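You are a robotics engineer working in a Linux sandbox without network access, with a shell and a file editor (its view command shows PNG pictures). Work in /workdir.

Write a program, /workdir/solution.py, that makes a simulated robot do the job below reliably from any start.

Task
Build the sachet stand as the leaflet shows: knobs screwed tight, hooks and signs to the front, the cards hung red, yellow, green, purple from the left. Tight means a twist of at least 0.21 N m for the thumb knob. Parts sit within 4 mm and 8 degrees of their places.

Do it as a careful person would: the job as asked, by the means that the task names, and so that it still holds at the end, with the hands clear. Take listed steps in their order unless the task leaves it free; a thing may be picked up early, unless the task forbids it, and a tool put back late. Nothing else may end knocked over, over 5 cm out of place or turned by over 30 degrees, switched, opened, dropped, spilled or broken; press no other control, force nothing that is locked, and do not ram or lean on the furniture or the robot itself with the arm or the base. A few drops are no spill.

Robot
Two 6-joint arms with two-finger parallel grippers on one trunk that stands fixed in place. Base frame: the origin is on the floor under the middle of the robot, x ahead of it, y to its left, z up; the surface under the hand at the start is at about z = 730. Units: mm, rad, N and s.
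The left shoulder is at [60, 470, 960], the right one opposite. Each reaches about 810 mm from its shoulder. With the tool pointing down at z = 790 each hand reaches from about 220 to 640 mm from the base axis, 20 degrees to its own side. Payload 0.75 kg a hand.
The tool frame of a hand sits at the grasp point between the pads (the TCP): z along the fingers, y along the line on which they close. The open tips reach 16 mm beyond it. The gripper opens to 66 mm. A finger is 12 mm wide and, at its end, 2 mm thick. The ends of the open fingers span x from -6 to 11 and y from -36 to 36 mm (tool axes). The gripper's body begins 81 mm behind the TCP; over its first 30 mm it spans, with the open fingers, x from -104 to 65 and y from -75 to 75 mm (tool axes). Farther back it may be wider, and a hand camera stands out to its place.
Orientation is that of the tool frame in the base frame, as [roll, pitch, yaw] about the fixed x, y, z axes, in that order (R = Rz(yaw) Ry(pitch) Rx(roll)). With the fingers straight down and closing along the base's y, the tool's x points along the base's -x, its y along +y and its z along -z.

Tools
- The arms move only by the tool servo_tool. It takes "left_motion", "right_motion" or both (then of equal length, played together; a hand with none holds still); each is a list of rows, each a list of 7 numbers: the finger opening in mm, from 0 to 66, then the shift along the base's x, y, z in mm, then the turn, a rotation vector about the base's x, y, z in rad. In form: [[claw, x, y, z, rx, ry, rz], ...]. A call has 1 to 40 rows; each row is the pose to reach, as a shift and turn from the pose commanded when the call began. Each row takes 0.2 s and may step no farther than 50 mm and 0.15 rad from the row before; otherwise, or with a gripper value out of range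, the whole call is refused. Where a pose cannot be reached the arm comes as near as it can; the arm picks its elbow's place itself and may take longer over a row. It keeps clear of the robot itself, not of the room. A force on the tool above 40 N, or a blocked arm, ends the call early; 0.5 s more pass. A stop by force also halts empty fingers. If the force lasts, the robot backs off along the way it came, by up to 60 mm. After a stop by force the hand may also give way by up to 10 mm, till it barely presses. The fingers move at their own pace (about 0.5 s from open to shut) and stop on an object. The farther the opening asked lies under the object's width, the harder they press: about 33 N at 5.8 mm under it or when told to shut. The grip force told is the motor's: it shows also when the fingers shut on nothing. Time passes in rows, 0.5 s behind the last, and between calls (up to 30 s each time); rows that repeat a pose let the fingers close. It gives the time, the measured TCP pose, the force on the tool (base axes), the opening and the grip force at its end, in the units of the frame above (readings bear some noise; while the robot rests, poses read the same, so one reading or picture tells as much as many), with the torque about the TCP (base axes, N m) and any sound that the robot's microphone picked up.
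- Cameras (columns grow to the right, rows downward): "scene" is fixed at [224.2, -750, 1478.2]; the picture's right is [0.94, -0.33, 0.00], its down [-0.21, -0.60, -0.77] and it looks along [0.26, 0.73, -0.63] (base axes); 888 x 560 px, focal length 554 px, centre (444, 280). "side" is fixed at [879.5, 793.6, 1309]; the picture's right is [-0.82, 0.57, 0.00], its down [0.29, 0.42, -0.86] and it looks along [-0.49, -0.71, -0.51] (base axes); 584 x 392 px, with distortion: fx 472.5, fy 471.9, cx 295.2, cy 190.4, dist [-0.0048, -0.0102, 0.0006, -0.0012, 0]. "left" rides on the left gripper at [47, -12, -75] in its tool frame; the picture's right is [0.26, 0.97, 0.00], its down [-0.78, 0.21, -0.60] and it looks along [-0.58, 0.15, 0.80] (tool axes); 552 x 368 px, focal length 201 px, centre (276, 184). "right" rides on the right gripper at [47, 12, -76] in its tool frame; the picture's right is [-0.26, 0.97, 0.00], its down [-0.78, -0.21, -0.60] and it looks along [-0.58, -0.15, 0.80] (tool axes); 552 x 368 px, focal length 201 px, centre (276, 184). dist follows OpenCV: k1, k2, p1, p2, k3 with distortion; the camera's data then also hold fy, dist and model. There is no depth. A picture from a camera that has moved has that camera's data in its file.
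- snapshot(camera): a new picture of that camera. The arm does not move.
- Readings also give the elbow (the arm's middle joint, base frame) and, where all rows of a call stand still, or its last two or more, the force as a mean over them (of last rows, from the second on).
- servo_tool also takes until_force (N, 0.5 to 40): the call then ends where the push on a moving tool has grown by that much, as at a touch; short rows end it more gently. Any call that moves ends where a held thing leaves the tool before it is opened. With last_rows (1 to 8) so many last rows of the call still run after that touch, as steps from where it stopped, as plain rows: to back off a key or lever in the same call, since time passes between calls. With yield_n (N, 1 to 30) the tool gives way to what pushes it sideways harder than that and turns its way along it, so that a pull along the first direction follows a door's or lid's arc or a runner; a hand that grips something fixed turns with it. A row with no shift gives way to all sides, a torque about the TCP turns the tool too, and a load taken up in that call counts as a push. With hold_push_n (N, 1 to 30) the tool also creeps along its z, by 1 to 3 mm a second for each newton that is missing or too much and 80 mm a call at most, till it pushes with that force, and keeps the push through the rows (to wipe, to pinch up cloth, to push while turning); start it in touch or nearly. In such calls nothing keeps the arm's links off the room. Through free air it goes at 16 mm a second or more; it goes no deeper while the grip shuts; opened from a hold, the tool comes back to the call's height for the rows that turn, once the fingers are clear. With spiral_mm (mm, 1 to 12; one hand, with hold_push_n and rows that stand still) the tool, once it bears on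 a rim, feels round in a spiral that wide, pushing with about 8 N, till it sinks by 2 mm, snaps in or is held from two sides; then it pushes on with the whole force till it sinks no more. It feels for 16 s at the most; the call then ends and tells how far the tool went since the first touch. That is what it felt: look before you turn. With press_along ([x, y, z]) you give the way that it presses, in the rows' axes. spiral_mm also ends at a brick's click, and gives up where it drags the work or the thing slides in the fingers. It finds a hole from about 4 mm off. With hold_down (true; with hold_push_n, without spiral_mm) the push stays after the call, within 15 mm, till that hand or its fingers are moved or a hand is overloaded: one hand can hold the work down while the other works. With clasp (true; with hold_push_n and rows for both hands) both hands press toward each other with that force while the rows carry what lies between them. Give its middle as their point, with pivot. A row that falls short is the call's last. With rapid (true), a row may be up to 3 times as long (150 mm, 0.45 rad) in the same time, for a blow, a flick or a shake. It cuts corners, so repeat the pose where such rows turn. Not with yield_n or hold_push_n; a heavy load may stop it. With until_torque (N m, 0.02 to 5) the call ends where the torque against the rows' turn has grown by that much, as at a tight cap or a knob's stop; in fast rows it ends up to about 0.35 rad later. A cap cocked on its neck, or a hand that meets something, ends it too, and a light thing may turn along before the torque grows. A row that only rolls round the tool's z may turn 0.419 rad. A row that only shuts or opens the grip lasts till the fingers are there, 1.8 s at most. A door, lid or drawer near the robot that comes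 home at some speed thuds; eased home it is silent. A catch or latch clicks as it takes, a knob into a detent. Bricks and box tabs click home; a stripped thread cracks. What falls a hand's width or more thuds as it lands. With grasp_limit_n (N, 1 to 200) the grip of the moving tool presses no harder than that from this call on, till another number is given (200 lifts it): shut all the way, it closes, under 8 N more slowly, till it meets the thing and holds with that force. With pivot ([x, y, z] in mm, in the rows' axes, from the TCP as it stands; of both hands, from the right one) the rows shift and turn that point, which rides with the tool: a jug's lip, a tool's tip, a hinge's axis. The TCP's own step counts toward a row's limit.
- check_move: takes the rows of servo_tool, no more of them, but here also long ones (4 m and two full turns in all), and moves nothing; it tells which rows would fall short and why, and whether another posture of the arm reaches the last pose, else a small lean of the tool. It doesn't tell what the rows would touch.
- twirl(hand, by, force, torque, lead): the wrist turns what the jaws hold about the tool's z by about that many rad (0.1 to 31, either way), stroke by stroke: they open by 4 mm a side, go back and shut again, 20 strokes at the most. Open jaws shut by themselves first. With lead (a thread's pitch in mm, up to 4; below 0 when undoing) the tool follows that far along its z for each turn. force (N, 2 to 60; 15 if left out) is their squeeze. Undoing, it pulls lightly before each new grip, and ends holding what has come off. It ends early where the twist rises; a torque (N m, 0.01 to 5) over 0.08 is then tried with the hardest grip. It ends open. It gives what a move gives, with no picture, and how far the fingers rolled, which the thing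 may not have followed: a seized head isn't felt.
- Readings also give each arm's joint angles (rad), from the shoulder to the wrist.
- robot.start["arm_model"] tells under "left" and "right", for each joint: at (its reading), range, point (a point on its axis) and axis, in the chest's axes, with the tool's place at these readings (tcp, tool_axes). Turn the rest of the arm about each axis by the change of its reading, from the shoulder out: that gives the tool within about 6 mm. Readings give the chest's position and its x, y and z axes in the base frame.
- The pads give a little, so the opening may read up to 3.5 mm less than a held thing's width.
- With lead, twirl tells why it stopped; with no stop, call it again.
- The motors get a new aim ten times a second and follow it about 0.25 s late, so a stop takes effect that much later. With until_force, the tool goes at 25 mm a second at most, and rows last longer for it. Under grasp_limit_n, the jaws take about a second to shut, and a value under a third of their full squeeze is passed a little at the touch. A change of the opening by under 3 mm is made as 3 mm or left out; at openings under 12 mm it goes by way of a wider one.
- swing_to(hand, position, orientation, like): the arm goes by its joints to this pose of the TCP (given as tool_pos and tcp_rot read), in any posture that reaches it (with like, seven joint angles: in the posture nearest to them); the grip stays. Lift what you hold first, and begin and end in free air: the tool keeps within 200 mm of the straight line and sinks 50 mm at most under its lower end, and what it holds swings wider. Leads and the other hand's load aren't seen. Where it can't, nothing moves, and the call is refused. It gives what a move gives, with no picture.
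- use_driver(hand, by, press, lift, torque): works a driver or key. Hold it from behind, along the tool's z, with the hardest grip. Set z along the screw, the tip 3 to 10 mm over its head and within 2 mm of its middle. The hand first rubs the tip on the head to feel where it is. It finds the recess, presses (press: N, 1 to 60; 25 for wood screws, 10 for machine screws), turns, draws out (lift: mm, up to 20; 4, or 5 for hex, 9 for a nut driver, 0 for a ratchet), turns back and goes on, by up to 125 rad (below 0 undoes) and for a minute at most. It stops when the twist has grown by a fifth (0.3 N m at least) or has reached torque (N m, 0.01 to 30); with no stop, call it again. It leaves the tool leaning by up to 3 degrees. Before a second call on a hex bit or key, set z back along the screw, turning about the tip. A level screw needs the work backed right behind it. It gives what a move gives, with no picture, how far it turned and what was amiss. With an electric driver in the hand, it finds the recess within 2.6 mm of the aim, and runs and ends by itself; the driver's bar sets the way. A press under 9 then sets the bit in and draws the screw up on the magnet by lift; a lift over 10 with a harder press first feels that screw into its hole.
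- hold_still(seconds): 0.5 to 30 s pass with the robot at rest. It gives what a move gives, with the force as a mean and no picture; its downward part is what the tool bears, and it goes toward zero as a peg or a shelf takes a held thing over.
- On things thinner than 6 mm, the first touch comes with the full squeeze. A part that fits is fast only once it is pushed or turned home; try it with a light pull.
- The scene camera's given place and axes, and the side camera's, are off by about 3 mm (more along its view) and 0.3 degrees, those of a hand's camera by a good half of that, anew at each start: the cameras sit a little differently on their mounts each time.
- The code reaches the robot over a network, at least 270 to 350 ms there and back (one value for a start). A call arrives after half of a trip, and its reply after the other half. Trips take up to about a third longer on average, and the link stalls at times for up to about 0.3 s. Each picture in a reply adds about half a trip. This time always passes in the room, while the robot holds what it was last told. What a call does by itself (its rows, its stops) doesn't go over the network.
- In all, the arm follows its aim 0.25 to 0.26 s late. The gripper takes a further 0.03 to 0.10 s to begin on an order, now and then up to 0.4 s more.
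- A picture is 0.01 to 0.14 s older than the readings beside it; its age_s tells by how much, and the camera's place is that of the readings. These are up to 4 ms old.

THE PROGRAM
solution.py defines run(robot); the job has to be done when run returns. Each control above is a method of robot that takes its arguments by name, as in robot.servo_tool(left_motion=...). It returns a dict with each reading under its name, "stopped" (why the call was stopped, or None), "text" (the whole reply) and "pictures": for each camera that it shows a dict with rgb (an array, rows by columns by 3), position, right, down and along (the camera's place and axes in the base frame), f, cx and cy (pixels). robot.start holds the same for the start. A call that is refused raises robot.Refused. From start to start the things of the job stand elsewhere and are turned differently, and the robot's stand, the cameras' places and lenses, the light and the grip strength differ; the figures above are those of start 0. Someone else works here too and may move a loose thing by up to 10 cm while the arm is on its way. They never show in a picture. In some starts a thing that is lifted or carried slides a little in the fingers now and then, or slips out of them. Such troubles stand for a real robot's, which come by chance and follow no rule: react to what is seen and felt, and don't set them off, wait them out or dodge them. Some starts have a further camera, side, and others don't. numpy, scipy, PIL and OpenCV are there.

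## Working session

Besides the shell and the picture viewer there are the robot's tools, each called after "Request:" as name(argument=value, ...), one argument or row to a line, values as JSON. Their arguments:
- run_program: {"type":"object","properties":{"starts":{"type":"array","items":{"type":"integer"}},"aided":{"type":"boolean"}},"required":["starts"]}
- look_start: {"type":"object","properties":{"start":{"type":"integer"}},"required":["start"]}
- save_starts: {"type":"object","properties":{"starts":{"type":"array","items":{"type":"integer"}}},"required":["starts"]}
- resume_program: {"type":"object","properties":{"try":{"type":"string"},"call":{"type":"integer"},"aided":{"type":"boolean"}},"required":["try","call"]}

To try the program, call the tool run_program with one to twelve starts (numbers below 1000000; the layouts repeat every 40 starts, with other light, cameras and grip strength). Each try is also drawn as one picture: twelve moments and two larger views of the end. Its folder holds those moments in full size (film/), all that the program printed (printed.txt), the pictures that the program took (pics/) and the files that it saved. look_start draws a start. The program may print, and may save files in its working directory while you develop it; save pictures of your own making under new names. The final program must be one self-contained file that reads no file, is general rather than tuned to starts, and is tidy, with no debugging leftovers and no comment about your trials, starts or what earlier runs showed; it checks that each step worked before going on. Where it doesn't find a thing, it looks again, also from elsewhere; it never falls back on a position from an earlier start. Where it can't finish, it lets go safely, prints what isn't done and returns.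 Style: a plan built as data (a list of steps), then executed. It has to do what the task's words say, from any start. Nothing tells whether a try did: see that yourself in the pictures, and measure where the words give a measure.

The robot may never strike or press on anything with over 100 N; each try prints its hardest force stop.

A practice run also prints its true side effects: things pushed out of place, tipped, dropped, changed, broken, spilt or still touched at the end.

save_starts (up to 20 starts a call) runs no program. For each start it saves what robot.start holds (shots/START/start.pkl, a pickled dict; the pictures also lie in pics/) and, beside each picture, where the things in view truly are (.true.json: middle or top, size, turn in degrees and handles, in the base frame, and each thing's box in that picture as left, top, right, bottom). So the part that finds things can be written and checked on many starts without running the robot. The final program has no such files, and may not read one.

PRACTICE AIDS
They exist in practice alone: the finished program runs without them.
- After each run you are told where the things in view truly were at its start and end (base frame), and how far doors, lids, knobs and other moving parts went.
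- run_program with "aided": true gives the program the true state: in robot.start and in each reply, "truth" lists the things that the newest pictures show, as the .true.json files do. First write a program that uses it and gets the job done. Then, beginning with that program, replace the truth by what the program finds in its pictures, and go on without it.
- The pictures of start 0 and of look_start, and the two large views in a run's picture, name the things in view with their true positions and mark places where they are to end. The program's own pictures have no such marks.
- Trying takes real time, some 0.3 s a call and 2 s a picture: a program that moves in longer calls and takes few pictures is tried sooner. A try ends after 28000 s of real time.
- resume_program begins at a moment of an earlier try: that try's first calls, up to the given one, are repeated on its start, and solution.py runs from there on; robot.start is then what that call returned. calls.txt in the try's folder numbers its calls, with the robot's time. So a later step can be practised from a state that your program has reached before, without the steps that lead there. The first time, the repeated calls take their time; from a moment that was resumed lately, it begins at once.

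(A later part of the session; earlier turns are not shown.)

```bash
cd /workdir; sed -n 1,45p runs/050_start92/log.txt | cut -c1-260; cat src/i_find.py
```

```text
[0 0] == 0 find the trays and the foot rss 121
[2 0]   look scene z0.0  (0.0s)
[3 0]   look side z0.0  (0.0s)
[3 0]   decide right tray True 8 [2.3 1.8] [1.8 2. ]
[3 0]   decide left tray True 8 [2.  2.6] [2.6 1.9]
[3 0]   decide foot True 8 [2.5 2.1] [2.1 2.5]
[10 19]   look view 0 z1.6 RT:75/342 (0.1s)
[10 19]   decide right tray True 1 [4.1 1.7 2.3]
[13 29]   look view 1 z1.7 LT:89/233 foot:94/44 (0.1s)
[13 29]   decide left tray True 1 [ 5.1 -0.   1.9  2.6]
[15 33]   look view 2 z3.7 RT:98/125 LT:79/246 foot:93/261 (0.1s)
[15 33]   decide foot True 1 [ 5.8  1.1 -0.   2.6  2.1]
[15 33] == 1 find the parts on the right tray rss 291
[19 44]   look view 3 z2.1 RT:76/289 foot:97/48 (0.1s)
[19 44]   decide plate True 1 [-0.  -0.  -0.   1.7 -0.   0.9]
[19 44]   decide header True 1 [ 3.6 -0.  -0.   2.5  0.7  1.4]
[19 44]   decide red card True 4 [ 3.1 -0.  -0.   1.6 -0.1  1.6] [-2.8]
[19 44]   decide yellow card True 4 [ 3.1 -0.  -0.  -0.   0.5  1.7] [-3.]
[19 44]   decide green card True 4 [ 2.6 -0.  -0.   0.3  0.1  1.6] [-2.2]
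[19 44]   decide purple card True 4 [ 2.8 -0.  -0.   1.   0.3  1.5] [-2.5]
[19 44] == 2 find the parts on the left tray rss 295
[23 53]   look view 0 z2.0 LT:86/313 foot:89/181 (0.1s)
[25 60]   look view 1 z2.0 LT:80/327 (0.1s)
[25 60]   decide post 1 True 1 [ 3.7  5.  -0.   2.5  1.6  1.5]
[25 60]   decide post 2 True 1 [-0.   1.3 -0.   3.4  1.6  1.8]
[25 60]   decide hook 1 True 1 [ 2.4  2.7 -0.   2.   1.1  0.6]
[25 60]   decide hook 2 True 1 [ 2.   2.8 -0.   2.1  1.1  0.8]
[25 60]   decide hook 3 True 1 [ 2.3  1.7 -0.   2.2  1.   0.8]
[25 60]   decide hook 4 True 1 [ 2.1  1.7 -0.   2.   0.9  0.9]
[25 60]   decide knob 1 True 11 [ 2.4  1.3 -0.   2.   0.3  0.6] [ 2.1  1.6 -0.   2.   0.1  0.7]
[25 60]   decide knob 2 False 5 [ 1.9 -0.  -0.  -0.   0.2 -0. ] [ 2.  -0.  -0.  -0.   0.1 -0. ]
[27 70]   look view 2 z3.3 LT:97/317 p1:99/108 p2:89/205 h1:79/59 h2:77/81 h3:78/91 h4:86/110 k1:97/48 (0.3s)
[27 70]   decide knob 2 False 5 [ 2.5 -0.  -0.  -0.   0.2 -0. ] [ 2.4 -0.  -0.  -0.   0.2 -0. ]
[29 76]   look view 3 z2.6 LT:87/210 foot:91/177 p1:96/55 p2:93/123 k1:91/71 (0.2s)
[29 76]   decide knob 2 True 5 [ 2.5  2.4 -0.  -0.   0.3 -0. ] [ 2.5  2.5 -0.  -0.   0.2 -0. ]
[29 76]   decide bar True 12 [ 4.9  2.5 -0.   1.4  0.3  0.6] [ 3.4 -2.4 -0.  -1.1 -1. ]
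[29 76] == 3 bring the foot within reach rss 303
[30 76] foot (439.7 -31.9 730.1 | -0.0 -0.0 27.8) [(9, 3), (16, 5), (13, 10), (18, 10), (15, 1)]
[32 85]   look left z1.3 foot:91/410 (0.1s)
[32 85]   verify foot 7.0 moved 0.2 -0.2 -0.0 est [440. -32. 755.] y28 t0 truth d[ 4.1  6.1 -0.1] y28 t0
[34 88]   look left z1.3 foot:90/330 (0.1s)
[39 96]   look left z3.3 foot:57/232 (0.2s)
[40 96]   look scene z3.8 foot:93/160 (0.2s)
[40 96] pulled 46 (554.6 10.3 759.0 | -179.9 28.9 112.7) gap 31.0 sq 22 F [-22.  30.   3.]
[40 96] foot (435.7 -52.6 730.0 | -0.0 -0.0 22.0) [(9, 2), (16, 6), (4, 10), (18, 9), (15, 1)]


# ---------------------------------------------------------------- finding things

GAZE = unit([0, -0.33, 1])
VIEWS = [f"view {i}" for i in range(4)]
NUDGE = spread(7, 0, 0, 1.8)


@dataclass
class Rest:
    """One way for a thing to lie: its turn, the height of its middle over the table, and the doubt about both."""
    attitude: np.ndarray
    height: float
    lift: float = 0.1
    tilts: tuple = (0.05, 0.05)
    yaws: tuple = (-180, 180)


LEVEL = np.eye(3)
RESTS = {
    "foot": [Rest(LEVEL, 25)],
    "left tray": [Rest(LEVEL, 21.5, yaws=(-125, -55))],
    "right tray": [Rest(LEVEL, 19, yaws=(-125, -55))],
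    "bar": [Rest(LEVEL, 18, 5, (13, 2.5))],
    "knob": [Rest(LEVEL, 16, 0.3, (0.5, 0.5), (0, 45))],
    "post": [Rest(Rx(np.pi / 2), 14, 4, (2, 3))],
    "plate": [], "header": [], "card": [],
    "hook": [Rest(Rx(rad(12)), 17, 3, (6, 2)), Rest(Ry(rad(95)), 17, 5, (6, 8)), Rest(Ry(rad(-95)), 17, 5, (6, 8))]}


@dataclass(eq=False)
class Guess:
    """A pose on a parent, and its doubt in the axes of another pose; the picture is the one that it was found in."""
    parent: str
    base: np.ndarray
    doubt: np.ndarray
    about: np.ndarray = field(default_factory=pose)
    picture: Picture = None


@dataclass
class Suspicion:
    """That a thing has made about this move, with this doubt in the axes of a pose; both are given in its own frame."""
    doubt: np.ndarray
    about: np.ndarray = field(default_factory=pose)
    move: np.ndarray = field(default_factory=pose)
    margin: float = 0.11

    def raise_about(self, estimate, name):
        estimate.frames[name].base = estimate.frames[name].base @ self.move
        estimate.loosen(name, self.doubt, self.about)


Outlook = namedtuple("Outlook", "cost hand pose way", defaults=(None, None, None))
cost_of = itemgetter(0)


def slants(tilts, apart):
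    """Directions that lean from straight down by these degrees, all round."""
    return [Rz(rad(toward)) @ Ry(-rad(tilt)) @ -Z for tilt in tilts for toward in range(0, 360, apart)]


def kind_of(name):
    return next((word for word in name.split() if word in RESTS), name)


def middle_of(name):
    points = corners(SHAPES[name].boxes).reshape(-1, 3)
    return (points.min(0) + points.max(0)) / 2


def discrepancy(name, A, B):
    """How far apart two poses put a thing; a knob looks the same turned, and so does a post."""
    probes = corners(SHAPES[name].boxes[:1])[0] if kind_of(name) != "hook" else WIRE
    probes = probes * (Z if kind_of(name) in ("knob", "post") else 1)
    return norm(apply(A, probes) - apply(B, probes), axis=1).max()


def sweep(picture, eye, name, rest, centre, reach):
    """Scores a thing's colours and edges against a picture at every place and yaw of a patch of table; gives the best."""
    shape, middle, back = SHAPES[name], middle_of(name), inv(eye)
    size = norm(corners(shape.boxes)[..., :2] - middle[:2], axis=2).max()
    step = float(np.clip(size / 25 + 1.2, 2.5, 9))
    grid = np.stack(np.meshgrid(*(np.arange(-r, r + 1, step) for r in np.broadcast_to(reach, 2)), [0]), -1).reshape(-1, 3)
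    shifts, centre = (grid @ back[:3, :3].T).astype(np.float32), np.r_[centre[:2], TABLE + rest.height]
    scale = max(0.6 * step * picture.f / norm(centre - eye[:3, 3]), 1.3)
    kinds, paints = np.unique(shape.samples[:, 12].astype(int)), np.unique(shape.spots[:, 6].astype(int))
    nearness = np.exp(-0.5 * (np.arange(256) / 4 / scale) ** 2) - 0.35
    layers = [(100 * nearness).astype(np.int8)[picture.edge_distance(MATERIALS[m], b)]
              for m in kinds for b in range(DIRECTIONS)]
    layers += [(100 * cv2.dilate(picture.material(MATERIALS[m]), None) - 60).astype(np.int8) for m in paints]
    layers = np.stack([np.pad(layers.pop(0) * (picture.blocked == 0), 1) for _ in range(len(layers))])
    (width, height), random, found = picture.size + 2, np.random.default_rng(0), []

    def read(points, alive, first, tangents=None):
        """Reads a layer at each point; for an edge's point, the one so much farther on as its direction asks."""
        points = points.astype(np.float32) + shifts[alive, None]
        u, v = (points[..., k] / np.maximum(points[..., 2], 10) for k in (0, 1))
        column = np.clip(u * picture.f + picture.centre[0] + 1.5, 0, width - 1).astype(np.int32)
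        row = np.clip(v * picture.f + picture.centre[1] + 1.5, 0, height - 1).astype(np.int32)
        if tangents is not None:
            angle = np.arctan2(u * tangents[2] - tangents[0], tangents[1] - v * tangents[2])
            first = first + (angle * DIRECTIONS / 2 / np.pi + DIRECTIONS + 0.5).astype(np.int32) % DIRECTIONS
        return layers.ravel()[(first * height + row) * width + column] / 100

    for yaw in np.arange(*rad(rest.yaws), 1.4 * step / size):
        R = Rz(yaw) @ rest.attitude
        T = pose(centre - R @ middle, R)
        C, alive, scores = back @ T, np.arange(len(grid)), np.zeros(len(grid))
        spots, s = shape.turned_to(inv(C)[:3, 3]), facing(picture, name, shape, C)
        if len(spots):
            first = len(kinds) * DIRECTIONS + np.searchsorted(paints, spots[:, 6])
            scores += 0.6 * read(apply(C, spots[:, :3]), alive, first).mean(1)
            alive = np.flatnonzero(scores > min(scores.max() - 0.2, np.percentile(scores, 97)))
        s = s.only(~hidden(inv(C)[:3, 3], s.points, shape.solids))
        s = s.only(random.permutation(len(s.points))[:130])
        weights = s.weights * np.where(s.outline, 1, 0.4)
        for some in (slice(20), slice(20, None)):
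            tangents = (s.tangents[some] @ C[:3, :3].T * s.sides[some, None]).astype(np.float32).T
            first = np.searchsorted(kinds, s.materials[some]) * DIRECTIONS
            scores[alive] += read(apply(C, s.points[some]), alive, first, tangents) @ weights[some] / weights.sum()
            alive = alive[np.argsort(-scores[alive])[:len(alive) // 6 + 60]]
        found += [(scores[i], shifted(T, grid[i])) for i in alive[:40]]
    return found, step, size


class Finding(Cell):
    refound, witness = None, ()

    def park(self, hand):
        """Takes a hand out of the other's way."""
        T = leaning((260, -400 * SIDE[hand], 1060))
        if norm(self.arms[hand].true_pose()[:3, 3] - T[:3, 3]) > 60:
            self.travel(hand, T)

    def strain(self, hand, T, gap, obstacles):
        """How ill a tool pose suits an arm; infinite where the arm cannot take it. The fingertips may come close."""
        arm = self.arms[hand]
        q = arm.solve(T)
        if joint_room(q) < 0.02 or q[2] < 0.42:
            return np.inf
        room = separation(arm.boxes(q, gap), obstacles)
        room[:len(SLACK)] += SLACK
        if room.min() < 3:
            return np.inf
        lacks = [(40, 0.3 - joint_room(q)), (300, 0.06 - joint_room(q)), (25, STRAIGHT - q[2]), (40, 0.75 - q[2]),
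                 (10, 0.45 - q[4]), (0.6, 14 - room[2 * len(FINGER):].min()), (0.4, 8 - room.min())]
        return sum(weight * max(lack, 0) for weight, lack in lacks)

    def outlooks(self, hand, point, distance, way, cost):
        """The tool poses at which a hand's camera looks that way at a point, each with its cost."""
        arm, mount = self.arms[hand], self.estimate.frames[hand].base
        level = Rotation.align_vectors([way], [mount[:3, :3] @ GAZE])[0].as_matrix()
        for roll in rad(np.arange(0, 360, 30)):
            R = turn(roll * way) @ level
            T = pose(point - distance * way - R @ mount[:3, 3], R)
            q = arm.solve(T)
            if joint_room(q) > 0.1:
                yield Outlook(cost + 3 * np.abs(q - arm.q).max(), hand, T, way)

    def easiest(self, outlooks, obstacles):
        """The outlook that costs least with its strain; it should keep well clear of its hand's obstacles."""
        best = Outlook(np.inf)
        for cost, hand, T, way in sorted(outlooks, key=cost_of):
            arm = self.arms[hand]
            if cost < best.cost and (room := self.clearance(hand, [arm.solve(T)], obstacles[hand])[0]) > 21:
                cost += 5 * max(35 - room, 0) + self.strain(hand, T, arm.gap, obstacles[hand])
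                best = min(best, Outlook(cost, hand, T, way), key=cost_of)
        return best

    def vantage(self, point, distance, used, hands, wish):
        """Takes a hand's camera to where it sees a point from a direction not yet used."""
        outlooks = []
        for way in (-Z, *slants((18, 35, 50), 45)):
            cost = 0.3 * angle_between(way, wish) + sum(max(40 - angle_between(way, other), 0) for other in used)
            outlooks += [outlook for hand in hands for outlook in self.outlooks(hand, point, distance, way, cost)]
        best = self.easiest(outlooks, {hand: self.obstacles(hand, [OTHER[hand]]) for hand in hands})
        if not best.hand:
            raise Trouble("no camera gets a view there")
        self.park(OTHER[best.hand])
        self.travel(best.hand, best.pose)
        return best

    def keep(self, picture):
        """Holds on to a picture for later searches; a hand's picture gets a frame of its own, where its camera was."""
        if picture.name in HANDS:
            names = [view.name for view in self.views if view.name not in self.grey]
            name = next((n for n in VIEWS if n not in names), None) or names[0]
            self.estimate.put(name, picture.name, np.eye(4), np.zeros(6))
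            self.estimate.attach(name, None)
            picture.name = name
        self.views = [view for view in self.views if view.name != picture.name] + [picture]
        self.look(picture.name, self.things(), picture)

    def view(self, point, distance, used=(), hands=HANDS, wish=-Z):
        outlook = self.vantage(point, distance, used, hands, wish)
        self.keep(self.snap(outlook.hand))
        return outlook.way

    def look_afresh(self):
        self.views = []
        for camera in self.overviews:
            self.keep(self.snap(camera))

    def lineage(self, name):
        """A thing and what it rests on, from the table up."""
        parent = self.estimate.frames[name].parent
        return (self.lineage(parent) if parent in SHAPES else []) + [name]

    def company(self, name):
        """A thing and all that rests on it."""
        return [name] + [n for n in self.things() if name in self.lineage(n)[:-1]]

    def surroundings(self, name):
        """The room that other things take; a tray or the foot would push the parts aside."""
        others = [n for n in self.things() if name not in self.lineage(n) and (n in BASES or name not in BASES)]
        return np.concatenate([TRUNK, *(placed(self.pose(n), SHAPES[n].boxes) for n in others)])

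    def guesses(self, picture, name, centre, reach):
        """The likeliest few poses of a thing that differ from each other and leave room for the other things."""
        others, middle, found, out = self.surroundings(name), middle_of(name), [], []
        for rest in RESTS[kind_of(name)]:
            poses, step, size = sweep(picture, self.pose(picture.name), name, rest, centre, reach)
            doubt = np.r_[0.6 * step, 0.6 * step, rest.lift, rad(rest.tilts), step / size]
            about = pose(middle, rest.attitude.T)
            found += [(score, Guess(None, T, doubt, about, picture), 3 * step, step + rest.lift) for score, T in poses]
        for score, guess, apart, overlap in sorted(found, key=lambda f: -f[0])[:400]:
            if len(out) < 4 and score > 0.05 and all(discrepancy(name, guess.base, other.base) > apart for other in out):
                if separation(placed(guess.base, SHAPES[name].boxes), others).min() > -2 - overlap:
                    out.append(guess)
        return out

    def evidence(self, picture, fit):
        """How well a picture bears the fitted things out by their edges and colours: above zero for them, below against."""
        colours = np.concatenate([self.estimate.likeness(picture, name, fit.step) for name in fit.counts])
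        weight = min(len(colours), 8)
        share = (12 * fit.share + weight * colours.sum() / max(len(colours), 1)) / (12 + weight)
        return (share - 0.6) * np.sqrt(sum(fit.counts.values()))

    def judge(self, name, guess):
        """Takes a guess for true and fits it to the kept pictures; gives what each of them says to it."""
        estimate, verdicts = self.estimate, []
        estimate.put(name, guess.parent, guess.base, np.zeros(6), SHAPES[name])
        estimate.loosen(name, guess.doubt, guess.about)
        if guess.picture in self.views:
            estimate.ride(name, guess.picture.name)
        for picture in sorted(self.views[::-1], key=lambda view: view is not guess.picture):
            fit = estimate.fit(picture, self.company(name))
            verdicts.append(self.evidence(picture, fit) * (0.6 if picture.name in self.grey else 1))
            if verdicts[-1] > 0:
                estimate.accept(fit)
            elif sum(verdicts) < -1:
                break
        return np.array(verdicts)

    def decide(self, name, guesses, enough):
        """Keeps the guess that two pictures bear out better than any rival. Gives the best pose, and if it was kept."""
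        estimate, trials = self.estimate, []
        if name not in estimate.frames:
            estimate.put(name, None, np.eye(4), np.zeros(6), SHAPES[name])
            estimate.frames[name].shown = False
        before = estimate.save()
        for guess in list(guesses):
            verdicts = self.judge(name, guess)
            if guess.picture and separation(placed(self.pose(name), SHAPES[name].boxes), self.surroundings(name)).min() < -6:
                verdicts = np.array([-2.0])
            merit = verdicts.sum() + 1.5 * bool(guess.parent)
            trials.append((merit, (verdicts > 0.3).sum(), self.pose(name), estimate.save()))
            estimate.restore(before)
            if verdicts.sum() < -1:
                guesses.remove(guess)
        merit, witnesses, T, after = max(trials, key=lambda trial: trial[0], default=(0, 0, None, None))
        rivals = [m for m, _, U, _ in trials if 9 < discrepancy(name, T, U)
                  and separation(placed(T, SHAPES[name].boxes), placed(U, SHAPES[name].boxes)).min() < 0]
        kept = merit > enough and witnesses > (enough > 2) and merit - max(rivals, default=0) > enough / 4
        if kept:
            estimate.restore(after)
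        return (T if merit > 1 else None), kept

    def locate(self, name, centre, reach, seats=()):
        """Finds a thing in one of some seats or anywhere in a patch of table, looking from elsewhere as long as in doubt."""
        guesses, searched, used = list(seats), [], []
        size = np.ptp(corners(SHAPES[name].boxes).reshape(-1, 3), axis=0).max()
        for attempt in range(6):
            best, kept = self.decide(name, guesses, 3.5) if attempt == 0 and seats else (None, False)
            if not kept:
                for view in self.views[::-1]:
                    if view not in searched and (size > 250 or view.name not in self.grey) and len(guesses) < 10:
                        guesses += self.guesses(view, name, centre, reach)
                        searched.append(view)
                best, kept = self.decide(name, guesses, 3.5 if attempt < 4 else 2)
            if kept:
                return
            aim = np.r_[centre[:2] + 0.5 * np.multiply(reach, ring(0, 0, attempt > 0, 3)[attempt % 3]), TABLE]
            aim = aim if best is None else apply(best, middle_of(name))
            used.append(self.view(aim, 240 + 0.5 * size if best is not None else 400, used, self.free_hands()))
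        raise Trouble(f"the {name} is not to be seen")

    def free_hands(self):
        return [hand for hand in HANDS if not self.arms[hand].held]

    def suspect(self, pictures, name, suspicions):
        """Adds much doubt about a thing where it then fits the pictures clearly better, as it does when it has shifted.

        A picture that the thing fits poorly in any case counts for little.
        """
        estimate, before, trials = self.estimate, self.estimate.save(), []
        for suspicion in (Suspicion(np.zeros(6), margin=0), *suspicions):
            suspicion.raise_about(estimate, name)
            doubted, fits = estimate.save(), []
            for picture in pictures:
                fits.append(estimate.fit(picture, self.company(name), 3 if trials else 1))
                if fits[-1].merit > 0.51:
                    estimate.accept(fits[-1])
            if not trials or self.in_touch(name):
                counts = [sum(fit.counts.values()) for fit in fits]
                trials.append(([fit.merit for fit in fits], counts, suspicion.margin, doubted))
            estimate.restore(before)
        merits, counts, margins, states = zip(*trials)
        merits = np.average(merits, 1, np.sqrt(np.min(counts, 0) + 0.01) * np.maximum(np.max(merits, 0) - 0.5, 0.03))
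        best = np.argmax(np.r_[merits[0], np.where(merits > 0.6, merits - margins, 0)[1:]])
        estimate.restore(states[best])
        return best > 0

    def in_touch(self, name):
        """A held thing has to be between the pads."""
        pads = [placed(arm.true_pose(), PADS) for arm in self.arms.values() if arm.held == name]
        return all(separation(placed(self.pose(name), SHAPES[name].boxes), pad).min() < 4 for pad in pads)

    def roll_call(self, picture):
        """Makes sure that a picture does not show a tray or the foot to have been moved."""
        estimate = self.estimate
        for name in sorted(set(BASES) & set(self.things()) - {self.refound}):
            T, here, before = self.pose(name), estimate.fit(picture, self.company(name)), estimate.save()
            if here.counts[name] < 30 or here.merit > 0.66:
                continue
            places = [(max(here.merit + 0.15, 0.66), 0.0)]
            for guess in self.guesses(picture, name, apply(T, middle_of(name)), 115):
                estimate.put(name, None, guess.base, np.zeros(6))
                estimate.loosen(name, guess.doubt, guess.about)
                there = estimate.fit(picture, self.company(name))
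                way = discrepancy(name, T, estimate.pose(name, there.step))
                places.append((there.merit * (there.counts[name] >= 30) - 0.05 * (way > 25), way))
                estimate.restore(before)
            if max(places)[1] > 25:
                raise Lost(name, "has been moved")
            if max(places)[1] and picture.name not in self.overviews:
                estimate.loosen(name, NUDGE)

    def borne_out(self, name, pictures):
        return sum(self.evidence(picture, self.estimate.fit(picture, self.company(name))) for picture in pictures)

    def verify(self, pictures, name, marks, doubt):
        """Fits a thing and its neighbours to pictures, and makes sure that it is there. A post's outline hides its turn."""
        doubt = np.r_[doubt[:5], doubt[5] * (kind_of(name) != "post")]
        self.suspect(pictures, name, [Suspicion(doubt, pose(middle_of(name), self.pose(name)[:3, :3].T))])
        for picture in pictures:
            self.look(picture.name, marks, picture)
        if self.borne_out(name, pictures) < -1.2 and name != self.refound:
            raise Lost(name)
        self.refound = None

    def settle_on_trays(self):
        """Loose parts that lie on a tray ride with it."""
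        for tray, name in product(TRAYS, set(self.things()) - set(BASES)):
            point = apply(self.estimate.relative(name, tray), middle_of(name)) - SHAPES[tray].boxes[0, 0]
            if not self.estimate.frames[name].parent and np.all(np.abs(point[:2]) < SHAPES[tray].boxes[0, 4, :2]):
                self.estimate.attach(name, tray)

    def refind(self, name):
        """Looks afresh for a thing, and for what it lay on, around the place where it was last known."""
        self.view(apply(self.pose(name), middle_of(name)), 340, (), self.free_hands())
        for thing in self.lineage(name):
            frame = self.estimate.frames[thing]
            seat = Guess(frame.parent, frame.base, spread(12, 0.05, 0.1, 4) if thing in BASES else spread(2, 1, 1, 2))
            if thing == name or self.borne_out(thing, self.views) < 1.5:
                self.locate(thing, apply(self.pose(thing), middle_of(thing)), 150, [seat])
        self.settle_on_trays()
        self.refound = name


# ---------------------------------------------------------------- the first look round

POST_RACK = [Guess("left tray", pose((x, 0, 8)), spread(0.4, 0.5, 0.1, 1)) for x in (-35, 35)]
HOOK_RACK = [Guess("left tray", pose((-30 + 48 * i, -155, 22), Rx(rad(3))), spread(0.4, 1.5, 0.4, 2)) for i in range(4)]
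CARD_RACK = [Guess("right tray", pose((x, 125, 8)), spread(0.5, 1, 0.1, 1)) for x in (-96, -32, 32, 96)]
SIGN_RACKS = {name: [Guess("right tray", pose((0, y, 8)), spread(0.4, 1, 0.1, 0.4))]
              for name, y in (("plate", -90), ("header", 0))}
TABLE_TOP = boxes_from([((150, 1200), (-1500, 1500), (TABLE - 60, TABLE))])
UNSEEN = boxes_from([((230, 1200), (-1500, 1500), (TABLE, 965)), ((560, 1200), (-1500, 1500), (TABLE, 1040))])
BASES = {"right tray": ((450, -380), (170, 230)), "left tray": ((450, 280), (170, 230)), "foot": ((450, -50), (210, 260))}


class Survey(Finding):
    def spot_on(self, name, x, y):
        return apply(self.pose(name), (x, y, 8))

    def forget(self, names):
        for name in set(names) & set(self.things()):
            self.estimate.frames[name].shown = False

    def find_bases(self):
        """Finds the trays and the foot, then the table's edge."""
        for hand in HANDS if self.things() else ():
            self.park(hand)
        self.forget(BASES)
        self.fixed = np.concatenate([TABLE_TOP, UNSEEN])
        self.look_afresh()
        for name, (centre, reach) in BASES.items():
            self.decide(name, [g for view in self.views for g in self.guesses(view, name, np.array(centre), reach)], 1.5)
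        for name in self.overviews + self.things():
            self.estimate.loosen(name, NUDGE if name in BASES else MOUNTING * (name in self.overviews))
        for hand, arm in self.arms.items():
            self.slide(hand, shifted(arm.true_pose(), (1065 - arm.true_pose()[2, 3]) * Z), 30)
        for (name, (centre, reach)), hands in zip(BASES.items(), (["right"], ["left"], HANDS)):
            known = name in self.things()
            self.view(apply(self.pose(name), middle_of(name)) if known else np.r_[centre, TABLE], 420, (), hands)
            seats = [Guess(None, self.pose(name), spread(12, 0.05, 0.1, 2))] if known else []
            self.locate(name, np.array(centre), reach, seats)
        self.find_edge()

    def find_edge(self):
        """Finds where the table ends before the trays, and keeps the arms from the leaflet and the rest of the table."""
        trays = np.array([corners(placed(self.pose(n), SHAPES[n].boxes[:1]))[0] for n in TRAYS])
        front, back, middle = trays[..., 0].min(), trays[..., 0].max(), trays[..., 1].mean()
        guesses = [Guess(None, pose((front - d, middle, TABLE)), [9, 0, 0.3, 0, 0, 0.01]) for d in (20, 45, 70)]
        before, trials = self.estimate.save(), []
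        for guess in guesses:
            trials.append((self.judge("edge", guess).sum(), self.pose("edge")[0, 3]))
            self.estimate.restore(before)
        merit, edge = max(trials)
        self.edge = min(edge, front - 10) if merit > 2 else front - 15
        self.fixed = np.concatenate([TABLE_TOP, boxes_from([
            ((back + 40, 1200), (middle - 280, middle + 280), (TABLE, 1020)),
            ((back + 170, 1200), (-1500, 1500), (TABLE, 1500)),
            ((edge, 1200), (-1500, trays[..., 1].min() - 70), (TABLE, 930)),
            ((edge, 1200), (trays[..., 1].max() + 260, 1500), (TABLE, 1100))])])

    def survey_right_tray(self):
        centre = self.spot_on("right tray", 0, 20)
        self.view(self.spot_on("right tray", 0, 90) + 60 * Z, 300, (), ["right"], X - Z)
        self.roll_call(self.views[-1])
        self.forget([*SIGN_RACKS, *(colour + " card" for colour in COLOURS)])
        for name, seats in SIGN_RACKS.items():
            self.locate(name, centre, 200, seats)
        for colour in COLOURS:
            self.locate(colour + " card", centre, 200, CARD_RACK)
        self.unsurveyed.discard("right tray")
        self.settle_on_trays()

    def survey_left_tray(self):
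        way = self.view(self.spot_on("left tray", 30, -130), 300, (), ["left"])
        self.view(self.spot_on("left tray", -30, -130), 320, [way], ["left"])
        self.roll_call(self.views[-1])
        self.forget(name for name in SHAPES if kind_of(name) in ("post", "hook", "knob", "bar"))
        for i, seat in enumerate(POST_RACK, 1):
            self.locate(f"post {i}", self.spot_on("left tray", 0, -60), 200, [seat])
        loose = [i for i, seat in enumerate(HOOK_RACK, 1) if not self.decide(f"hook {i}", [seat], 3.5)[1]]
        for i in (1, 2):
            self.locate(f"knob {i}", self.spot_on("left tray", 90, -30), 120)
        self.locate("bar", self.spot_on("left tray", -70, -110), (190, 120))
        for i in loose:
            name, seat = f"hook {i}", HOOK_RACK[i - 1]
            self.locate(name, apply(self.pose("left tray") @ seat.base, middle_of(name)), 120, [seat])
        self.unsurveyed.discard("left tray")
        self.settle_on_trays()
```

```bash
cd /workdir; cat src/d_parts.py
```

```text
# ---------------------------------------------------------------- the things of the job; each one's front faces its own -y

UPRIGHT = pose(R=Rx(np.pi / 2))
SOCKETS = [(-135, 30), (135, 30)]
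PLATE_TOP, SOCKET_TOP, HOLDER_TOP, HOLDER_Y = 6.0, 50.0, 18.5, -47.0
POST_LENGTH, STUD_TOP, BAR_THICKNESS = 200.0, 226.0, 14.0
HOOK_HOLES, HOOK_Y, SLOT_Y = (-93, -31, 31, 93), -7.0, 10.0
WIRE = np.array([[0, -7, 10], [0, -54, 10.3], [0, -68.5, 15.5]])
CARD_HOLE = np.array([[-8, 122], [8, 122], [8, 132.3], [0, 140.6], [-8, 132.3]])
COLOURS = ("red", "yellow", "green", "purple")


def lattice(xs, ys, zs):
    return np.array([(x, y, z) for x in xs for y in ys for z in zs], float)


def foot_shape():
    shape = Shape().box((0, 0, PLATE_TOP / 2), (304, 124, PLATE_TOP), "blue")
    shape.paint(lattice((-135, -70, 70, 135), (-45, -5), [PLATE_TOP]), Z, "blue")
    shape.paint(lattice((-60, 0, 60), [45], [PLATE_TOP]), Z, "blue")
    shape.paint(lattice((-30, 0, 30), [HOLDER_Y], [HOLDER_TOP]), Z, "dark")
    for x, y in SOCKETS:
        shape.prism(rectangle(x, y, 31, 31), PLATE_TOP, SOCKET_TOP, "blue", skip="b", weight=0.5)
        shape.loop(rectangle(x, y, 21, 21), SOCKET_TOP, "any", inside=False, weight=0.5)
    shape.prism(rectangle(0, HOLDER_Y, 89, 18), PLATE_TOP, HOLDER_TOP, "dark")
    return shape.loop(rectangle(0, HOLDER_Y, 71, 5), HOLDER_TOP, "dark", weight=0.4)


def bar_shape():
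    shape = Shape().box((0, 0, BAR_THICKNESS / 2), (298, 34, BAR_THICKNESS), "any")
    shape.paint(lattice((-114, -62, 0, 62, 114), [-5], [BAR_THICKNESS]), Z, "white")
    shape.paint(lattice((-112, 112), [9], [BAR_THICKNESS]), Z, "white")
    shape.paint(lattice((-90, -30, 30, 90), [-17], [7]), -Y, "red")
    for x, _ in SOCKETS:
        shape.loop(ring(x, 0, 4.6), BAR_THICKNESS, "white", inside=False)
    for x in HOOK_HOLES:
        shape.loop(rectangle(x, HOOK_Y, 8.3, 8.3), BAR_THICKNESS, "white", inside=False)
    shape.loop(rectangle(0, SLOT_Y, 150.8, 4.6), BAR_THICKNESS, "white", inside=False)
    return shape.loop(rectangle(0, 7, 220, 6), 17, "red", UPRIGHT)


def post_shape():
    shape = Shape().box((0, 0, POST_LENGTH / 2), (20, 20, POST_LENGTH), "any")
    for side in (X, Y, -X, -Y):
        shape.paint(lattice([0], [0], (20, 60, 100, 140, 180)) + 10 * side, side, "steel")
    return shape.rod((0, 0, POST_LENGTH), (0, 0, STUD_TOP), 4).loop(ring(0, 0, 3.8, 10), STUD_TOP, "any")


def hook_shape():
    shape = Shape().box((0, 0, 9), (14, 14, 18), "dark").box((0, 0, -6), (7, 7, 12), "any", weight=0.5)
    shape.rod(WIRE[0], WIRE[1], 2).rod(WIRE[1], WIRE[2], 2).paint(np.linspace((0, -16, 10), WIRE[1], 5), 0 * Z, "steel")
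    shape.paint(lattice((-3, 3), (-3, 3), [18]), Z, "dark")
    for side in (X, Y, -X):
        shape.paint(lattice([0], [0], (5, 13)) + 7 * side, side, "dark")
    return shape.edge(WIRE[2] - 1.5 * X, WIRE[2] + 1.5 * X, 9 * Y, 9 * Y, "any")


def knob_shape():
    shape = Shape().prism(ring(0, 0, 15, 8, np.pi / 8), 4.5, 16, "dark").prism(ring(0, 0, 8, 8), 0, 4.5, None)
    shape.paint(np.c_[ring(0, 0, 3, 4), [16] * 4], Z, "red").paint(np.c_[ring(0, 0, 11, 6), [16] * 6], Z, "dark")
    return shape.loop(ring(0, 0, 7), 16, "red")


def card_shape(colour):
    shape = Shape().box((0, 0, 75), (42, 1.5, 150), colour)
    for side in (Y, -Y):
        shape.paint(lattice((-14, 14), [0], (45, 75, 105, 120, 140)) + 0.75 * side, side, colour)
        shape.loop(CARD_HOLE, 0.75 * side[1], colour, UPRIGHT, inside=False)
    return shape


def sign_shape(width, height):
    return Shape().box((0, 0, height / 2), (width, 4, height), "any")


def tray_shape(middle, racks):
    shape = Shape().box((*middle, 4), (260, 300, 8), "wood")
    shape.paint(lattice((-115, -40, 40, 115), (-135, -60, 60, 135), [8]) + (*middle, 0), Z, "wood")
    for x, y, width, depth, top in racks:
        shape.prism(rectangle(x, y, width, depth), 8, top, "wood", skip="b", weight=0.35)
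    return shape


TRAYS = ("left tray", "right tray")
FULL_RACKS = {"left tray": boxes_from([((-50, 50), (-15, 15), (0, 236))]),
              "right tray": boxes_from([((-120, 120), (120, 130), (0, 160))])}
SHAPES = {
    "edge": Shape().edge(-450 * Y, 450 * Y, 50 * X, 50 * X, "any"),
    "foot": foot_shape(), "bar": bar_shape(), "plate": sign_shape(70, 52), "header": sign_shape(150, 62),
    "left tray": tray_shape((15, -110), [(0, 0, 108.5, 38, 43), (44, -155, 174, 26, 22)]),
    "right tray": tray_shape((0, 20), [(0, 125, 253, 27, 38), (0, 0, 169, 22, 22), (0, -90, 88.5, 22, 22)]),
    **{f"post {i}": post_shape() for i in (1, 2)}, **{f"knob {i}": knob_shape() for i in (1, 2)},
    **{f"hook {i}": hook_shape() for i in (1, 2, 3, 4)}, **{f"{c} card": card_shape(c) for c in COLOURS}}


# ---------------------------------------------------------------- the room that an arm takes

FINGER = [((-3, 9), (0, 3), (2, 16)), ((-9, 12), (0, 8), (-16, 2)), ((-16, 17), (1, 15), (-36, -16)),
          ((-23, 31), (3, 24), (-62, -36)), ((-22, 22), (3, 25), (-80, -62))]
PADS = boxes_from([((-3, 9), (-8, 8), (-6, 16))])
FINGER_OUTLINES = [
    [(-3, 0, 16), (10, 0, 16), (-3, 3, 16), (10, 3, 16), (-24, 4, -56), (-24, 22, -56), (19, 4, -40), (20, 20, -40),
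     (21, 24, -62), (21, 4, -62)],
    [(x, y, z) for x, z in [(18, -40), (27, -46), (31, -52), (31.5, -57), (28, -61), (20, -62)] for y in (4, 23)],
    [(x, y, z) for x in (-22, 21.5) for y in (4, 25) for z in (-58, -78)]]
FINGER_EDGES = [((9.7, 2.2, 12.8), (17.7, 16.6, -24.9), (-8, -2, -2)), ((8, -0.4, 15), (-1, -0.6, 14.4), (0, 2, -10)),
                ((-2, -0.1, 9.4), (-18.9, 4.3, -39.6), (8, 3, 0))]
GRIPPER_BODY = boxes_from([((-22, 22), (-75, 75), (-102, -80)), ((20, 66), (-25, 25), (-102, -73)),
                           ((-105, -20), (-24, 24), (-138, -98)), ((-45, 38), (-32, 32), (-225, -102))])
UPPER_ARM_BOXES = boxes_from([((-30, 30), (-40, 40), (0, 300)), ((-30, 90), (-40, 40), (270, 335))])
FOREARM_BOXES = boxes_from([((-30, 30), (-35, 35), (0, 300))])
SLACK = np.array([4, 2, 0, 0, 0] * 2 + [-2] * 4 + [-12] * 3)
TRUNK_FRONT = 178.0
BEAM = Shape().prism(rectangle(TRUNK_FRONT - 219, 0, 438, 1220), 780, 834, None)
TRUNK = boxes_from([((-260, TRUNK_FRONT + 6), (-610, 610), (774, 840)), ((-240, -170), (-35, 35), (834, 1700))])


def gripper_boxes(gap):
    fingers = [(x, [s * (gap / 2 + v) for v in y], z) for s in (-1, 1) for x, y, z in FINGER]
    return np.concatenate([boxes_from(fingers), GRIPPER_BODY])


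def fingers_shape(gap):
    shape = Shape()
    for mirror in ([1, -1, 1], [1, 1, 1]):
        for a, b, face in np.array(FINGER_EDGES):
            shape.edge((a + gap / 2 * Y) * mirror, (b + gap / 2 * Y) * mirror, face * mirror, face * mirror, "dark")
    return shape
```

```bash
cd /workdir; ls runs/050_start92/ | head -40; ls runs/050_start92/o | sort -n | head -20; cat O; cat dev/log.py | head -150
```

```text
calls.txt
film
film.png
log.txt
o
pics
printed.txt
s00.pkl
s01.pkl
s02.pkl
s03.pkl
s04.pkl
s05.pkl
s06.pkl
s07.pkl
s08.pkl
s09.pkl
s10.pkl
s11.pkl
solution.py
0002_scene.jpg
0002_scene.pkl
0003_side.jpg
0003_side.pkl
0010_view 0.jpg
0010_view 0.pkl
0013_view 1.jpg
0013_view 1.pkl
0015_view 2.jpg
0015_view 2.pkl
0019_view 3.jpg
0019_view 3.pkl
0023_view 0.jpg
0023_view 0.pkl
0025_view 1.jpg
0025_view 1.pkl
0027_view 2.jpg
0027_view 2.pkl
0029_view 3.jpg
0029_view 3.pkl
#!/usr/bin/env python3
# O run start scale cols call[:cam] ... -> v/a.png (last overlay of that call, or nearest earlier)
import sys,glob,os
sys.path.insert(0,'/workdir'); from mont import mont
run,start,scale,cols=sys.argv[1:5]; d='/workdir/runs/%03d_start%s/o/'%(int(run),start); fs=sorted(glob.glob(d+'[0-9]*.jpg')); out=[]
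for a in sys.argv[5:]:
    n,_,cam=a.partition(':'); c=[f for f in fs if int(os.path.basename(f)[:4])<=int(n) and cam in os.path.basename(f)]
    last=os.path.basename(c[-1])[:4]; c=[f for f in c if os.path.basename(f)[:4]==last]; out.append(c[0] if not os.environ.get('X') else c[-1])
if os.path.exists('/workdir/v/a.png'): os.remove('/workdir/v/a.png')
mont(out,'/workdir/v/a.png',int(cols),float(scale),1.0)
# ======== dev logging for the whole job
from itertools import groupby
def trace(name,after):
    f=getattr(Job,name)
    def g(s,*a,**k):
        r=f(s,*a,**k); after(s,r,*a,**k); return r
    setattr(Job,name,g)
def st(c,h,t):
    a=c.arms[h]; say(t,show(a.true_pose()),'gap %.1f sq %.0f'%(a.gap,a.squeeze),'F',a.force.round())
def table(c,edge):
    trays=np.array([corners(placed(c.pose(n),SHAPES[n].boxes[:1]))[0] for n in ('left tray','right tray')]); back,middle=trays[...,0].max(),trays[...,1].mean(); c.edge=edge
    c.fixed=np.concatenate([TABLE_TOP,boxes_from([((back+40,1200),(middle-280,middle+280),(TABLE,1020)),((back+170,1200),(-1500,1500),(TABLE,1500)),((edge,1200),(-1500,trays[...,1].min()-70),(TABLE,930)),((edge,1200),(trays[...,1].max()+260,1500),(TABLE,1100))])])
fl=lambda v:' '.join('%.1f'%x for x in v)
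def sstate(c,h,seat):
    name=c.arms[h].held; C=c.estimate.doubt(name,seat.on,seat.corner)
    return '[%s | %s] sd %s Fz %.0f'%(fl(c.offset(name,seat)-seat.depth*Z),fl(deg(rotvec((inv(seat.frame(c.estimate))@c.pose(name))[:3,:3]))),fl(np.sqrt(np.diag(C)[:3])),c.arms[h].force[2])
KEYS={'post':'square post','hook':'display hook','knob':'thumb knob','bar':'cross bar','plate':'sachet price plate','header':'spice header','foot':'sachet stand foot','red':'chilli sachet card','yellow':'turmeric sachet card','green':'mint sachet card','purple':'masala sachet card'}
def truth_of(c,name):
    key=KEYS.get(name.split()[0])
    if key not in TRUTH: return ''
    m=apply(c.pose(name),middle_of(name)); t=min(TRUTH[key],key=lambda t:norm(np.array(t['centre'])-m))
    return 'est %s y%.0f t%.0f truth d%s y%d t%d'%(m.round(),deg(yaw_of(c.pose(name))),angle_between(c.pose(name)[:3,2],Z),(np.array(t['centre'])-m).round(1),t['yaw'],t['tilt'])
trace('plan_drag',lambda c,p,*a: say('foot',show(c.pose('foot')),p and [(k,len(list(v))-1) for k,v in groupby(x[0] for x in p)]))
trace('pull',lambda c,r,hold,grip,states: st(c,hold.hand,'pulled %.0f'%r))
for nm in ('hover','feel_in','push_home'): trace(nm,lambda c,r,h,seat,*a,nm=nm,**k: say(nm,sstate(c,h,seat)))
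def wit_(c,r,h,seat):
    if not c.witness: return say('NO WITNESS')
    p=apply(c.pose(c.arms[h].held),seat.corner); d=p-c.pose(OTHER[h])[:3,3]; e=p-c.pose(h)[:3,3]
    say('  witness far %.0f tilt %.0f toward %.0f vs own %.0f closing %.0f'%(norm(d),angle_between(d,-Z),deg(np.arctan2(d[1],d[0])),angle_between(d,e),angle_between(d,c.arms[h].true_pose()[:3,1])))
trace('call_witness',wit_)
def wat_(c,r,h,marks,*a,**k):
    n=c.arms[h].held; T=c.estimate.relative(n,h+' tool')@pose(middle_of(n)); ref='bar' if 'bar' in c.fitted else 'foot'
    say('  held',n,'in tool',fl(T[:3,3]),'| ev %.1f'%r,truth_of(c,n)[4:].split('] ',1)[-1],'| ref',truth_of(c,ref).split('truth')[-1])
trace('watch',wat_)
trace('take',lambda c,r,h,name,*a,**k: st(c,h,'took '+name))
trace('lift',lambda c,r,h,*a,**k: st(c,h,'lifted'))
trace('hang',lambda c,r,h,seat: say('hung',sstate(c,h,seat)))
trace('threaded',lambda c,r,h,hook: say('  threaded %.1f'%r))
trace('is_home',lambda c,r,name,seat: say('  home',r,fl(c.offset(name,seat)),'tilt %.1f'%angle_between(c.pose(name)[:3,2],Z)))
trace('unhang',lambda c,r,h,hook: say('  unhung'))
trace('way_for',lambda c,r,name,*a,**k: say('  way',name,round(r[0],1),r[1] and [(h,n,int(angle_between(KINDS[kind_of(name)].grips[n].pose[:3,2],-Z)),s.on,int(s.place[0,3])) for h,n,s in r[1]]))
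trace('let_go',lambda c,r,h,seat,*a: say('seated',c.errand.name,fl(c.offset(c.errand.name,seat)),truth_of(c,c.errand.name)))
trace('roll',lambda c,r,h,ang,**k: say('  roll %.0f q6 %.0f twist %.2f'%(deg(ang),deg(c.arms[h].q[5]),c.arms[h].twist)))
trace('refind',lambda c,r,name: say('REFOUND',name,c.estimate.frames[name].parent,truth_of(c,name)))
trace('survey_left_tray',lambda c,r: [say('  found',n,c.estimate.frames[n].parent,truth_of(c,n)) for n in c.things() if 'tray' not in n]+[say('edge %.0f'%c.edge)])
_ev=Job.evidence; _sus=Job.suspect; _ver=Job.verify; _dec=Job.decide; _judge=Job.judge; LAST={}
def ev_(s,*a):
    LAST['ev']=r=_ev(s,*a); return r
def sus_(s,picture,name,*a):
    T=s.pose(name); r=_sus(s,picture,name,*a)
    if r: say('SHIFTED',name,fl((s.pose(name)-T)[:3,3]))
    return r
def ver_(s,hand,name,*a):
    LAST['ev']=0
    T=s.pose(name)
    try: return _ver(s,hand,name,*a)
    finally: say('  verify',name,'%.1f'%LAST.get('ev',0),'moved',fl(difference(T,s.pose(name))[0]),truth_of(s,name))
def judge_(s,*a):
    v=_judge(s,*a); LAST.setdefault('J',[]).append(v); return v
def dec_(s,name,*a):
    LAST['J']=J=[]; r=_dec(s,name,*a); J.sort(key=lambda v:-v.sum()); say('  decide',name,r[1],len(J),*[v.round(1) for v in J[:2]]); return r
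Job.evidence,Job.suspect,Job.verify,Job.decide,Job.judge=ev_,sus_,ver_,dec_,judge_
_print=print
def print(*a,**k):
    if 'file' not in k and 'flush' not in k and SAVE[0]: say('!!',*a)
    else: _print(*a,**k)
def go_on(c,first,last=99):
    import traceback
    steps=list(PLAN[first:last])
    while steps:
        c.step=step=steps[0]; i=PLAN.index(step); say('==',i,step.title,'rss %.0f'%(__import__('resource').getrusage(0).ru_maxrss/1024))
        try: ok=c.carry_out(step)
        except TimeoutError: say('CAPPED'); _print('capped at',i,step.title); return
        except Exception: say('CRASH',traceback.format_exc()[-900:]); ok=False
        if not ok: _print('failed at',i,step.title); c.stand_down(); return
        steps.pop(0)
        dump(c,'s%02d.pkl'%i)
    _print('done; cpu %.0f'%time.process_time())
_bo=Job.borne_out
def bo_(s,name,pics):
    LAST['ev']=r=_bo(s,name,pics)
    if getattr(s,'step',None) and s.step.action==Job.inspect: say('  inspect',name,'%.1f'%r,truth_of(s,name).split('truth')[-1])
    return r
Job.borne_out=bo_
def resume(robot,run,start,tag):
    import glob
    d='/workdir/runs/%03d_start%d'%(run,start)
    return load((glob.glob(f'{d}/{tag}.pkl')+sorted(glob.glob(f'{d}/o/{tag}_*.pkl')))[0],Spy(robot))
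def run(robot):
    go_on(Job(Spy(robot)),0)
```

```bash
cd /workdir; ./O 50 92 1.5 2 23 25 27 29; sed -n 150,151p dev/log.py; ls dev; sed -n 1,80p dev/spy.py 2>/dev/null | cut -c1-220
```

```text
__pycache__
base.py
cal1.py
cal2.py
cal3.py
cams17.pkl
core.py
dry.py
dryall.py
drybar.py
dryfoot.py
ed.py
err1.py
fit17.pkl
footlim.py
hooks.py
insp.py
k_foot_old.txt
kin.py
layouts.pkl
log.py
par.json
pl.py
posts.py
posts2.py
pushed.py
pushed2.py
rc.py
rp.py
shapes0.py
slides.py
slv.py
src_047
src_048
src_049
src_049pre
src_050
src_051
src_ctx11
src_ctx12
src_ctx13
src_ctx7
st1.py
st2.py
st3.py
surv.py
t1.py
t2.py
t3.py
t4.py
t95.py
t_mat.py
unused.py
why.py
why2.py
x1.py
x10.py
x11.py
x12.py
x17.py
x2.py
x3.py
x4.py
x5.py
x50.py
x6.py
x7.py
x8.py
x9.py
```

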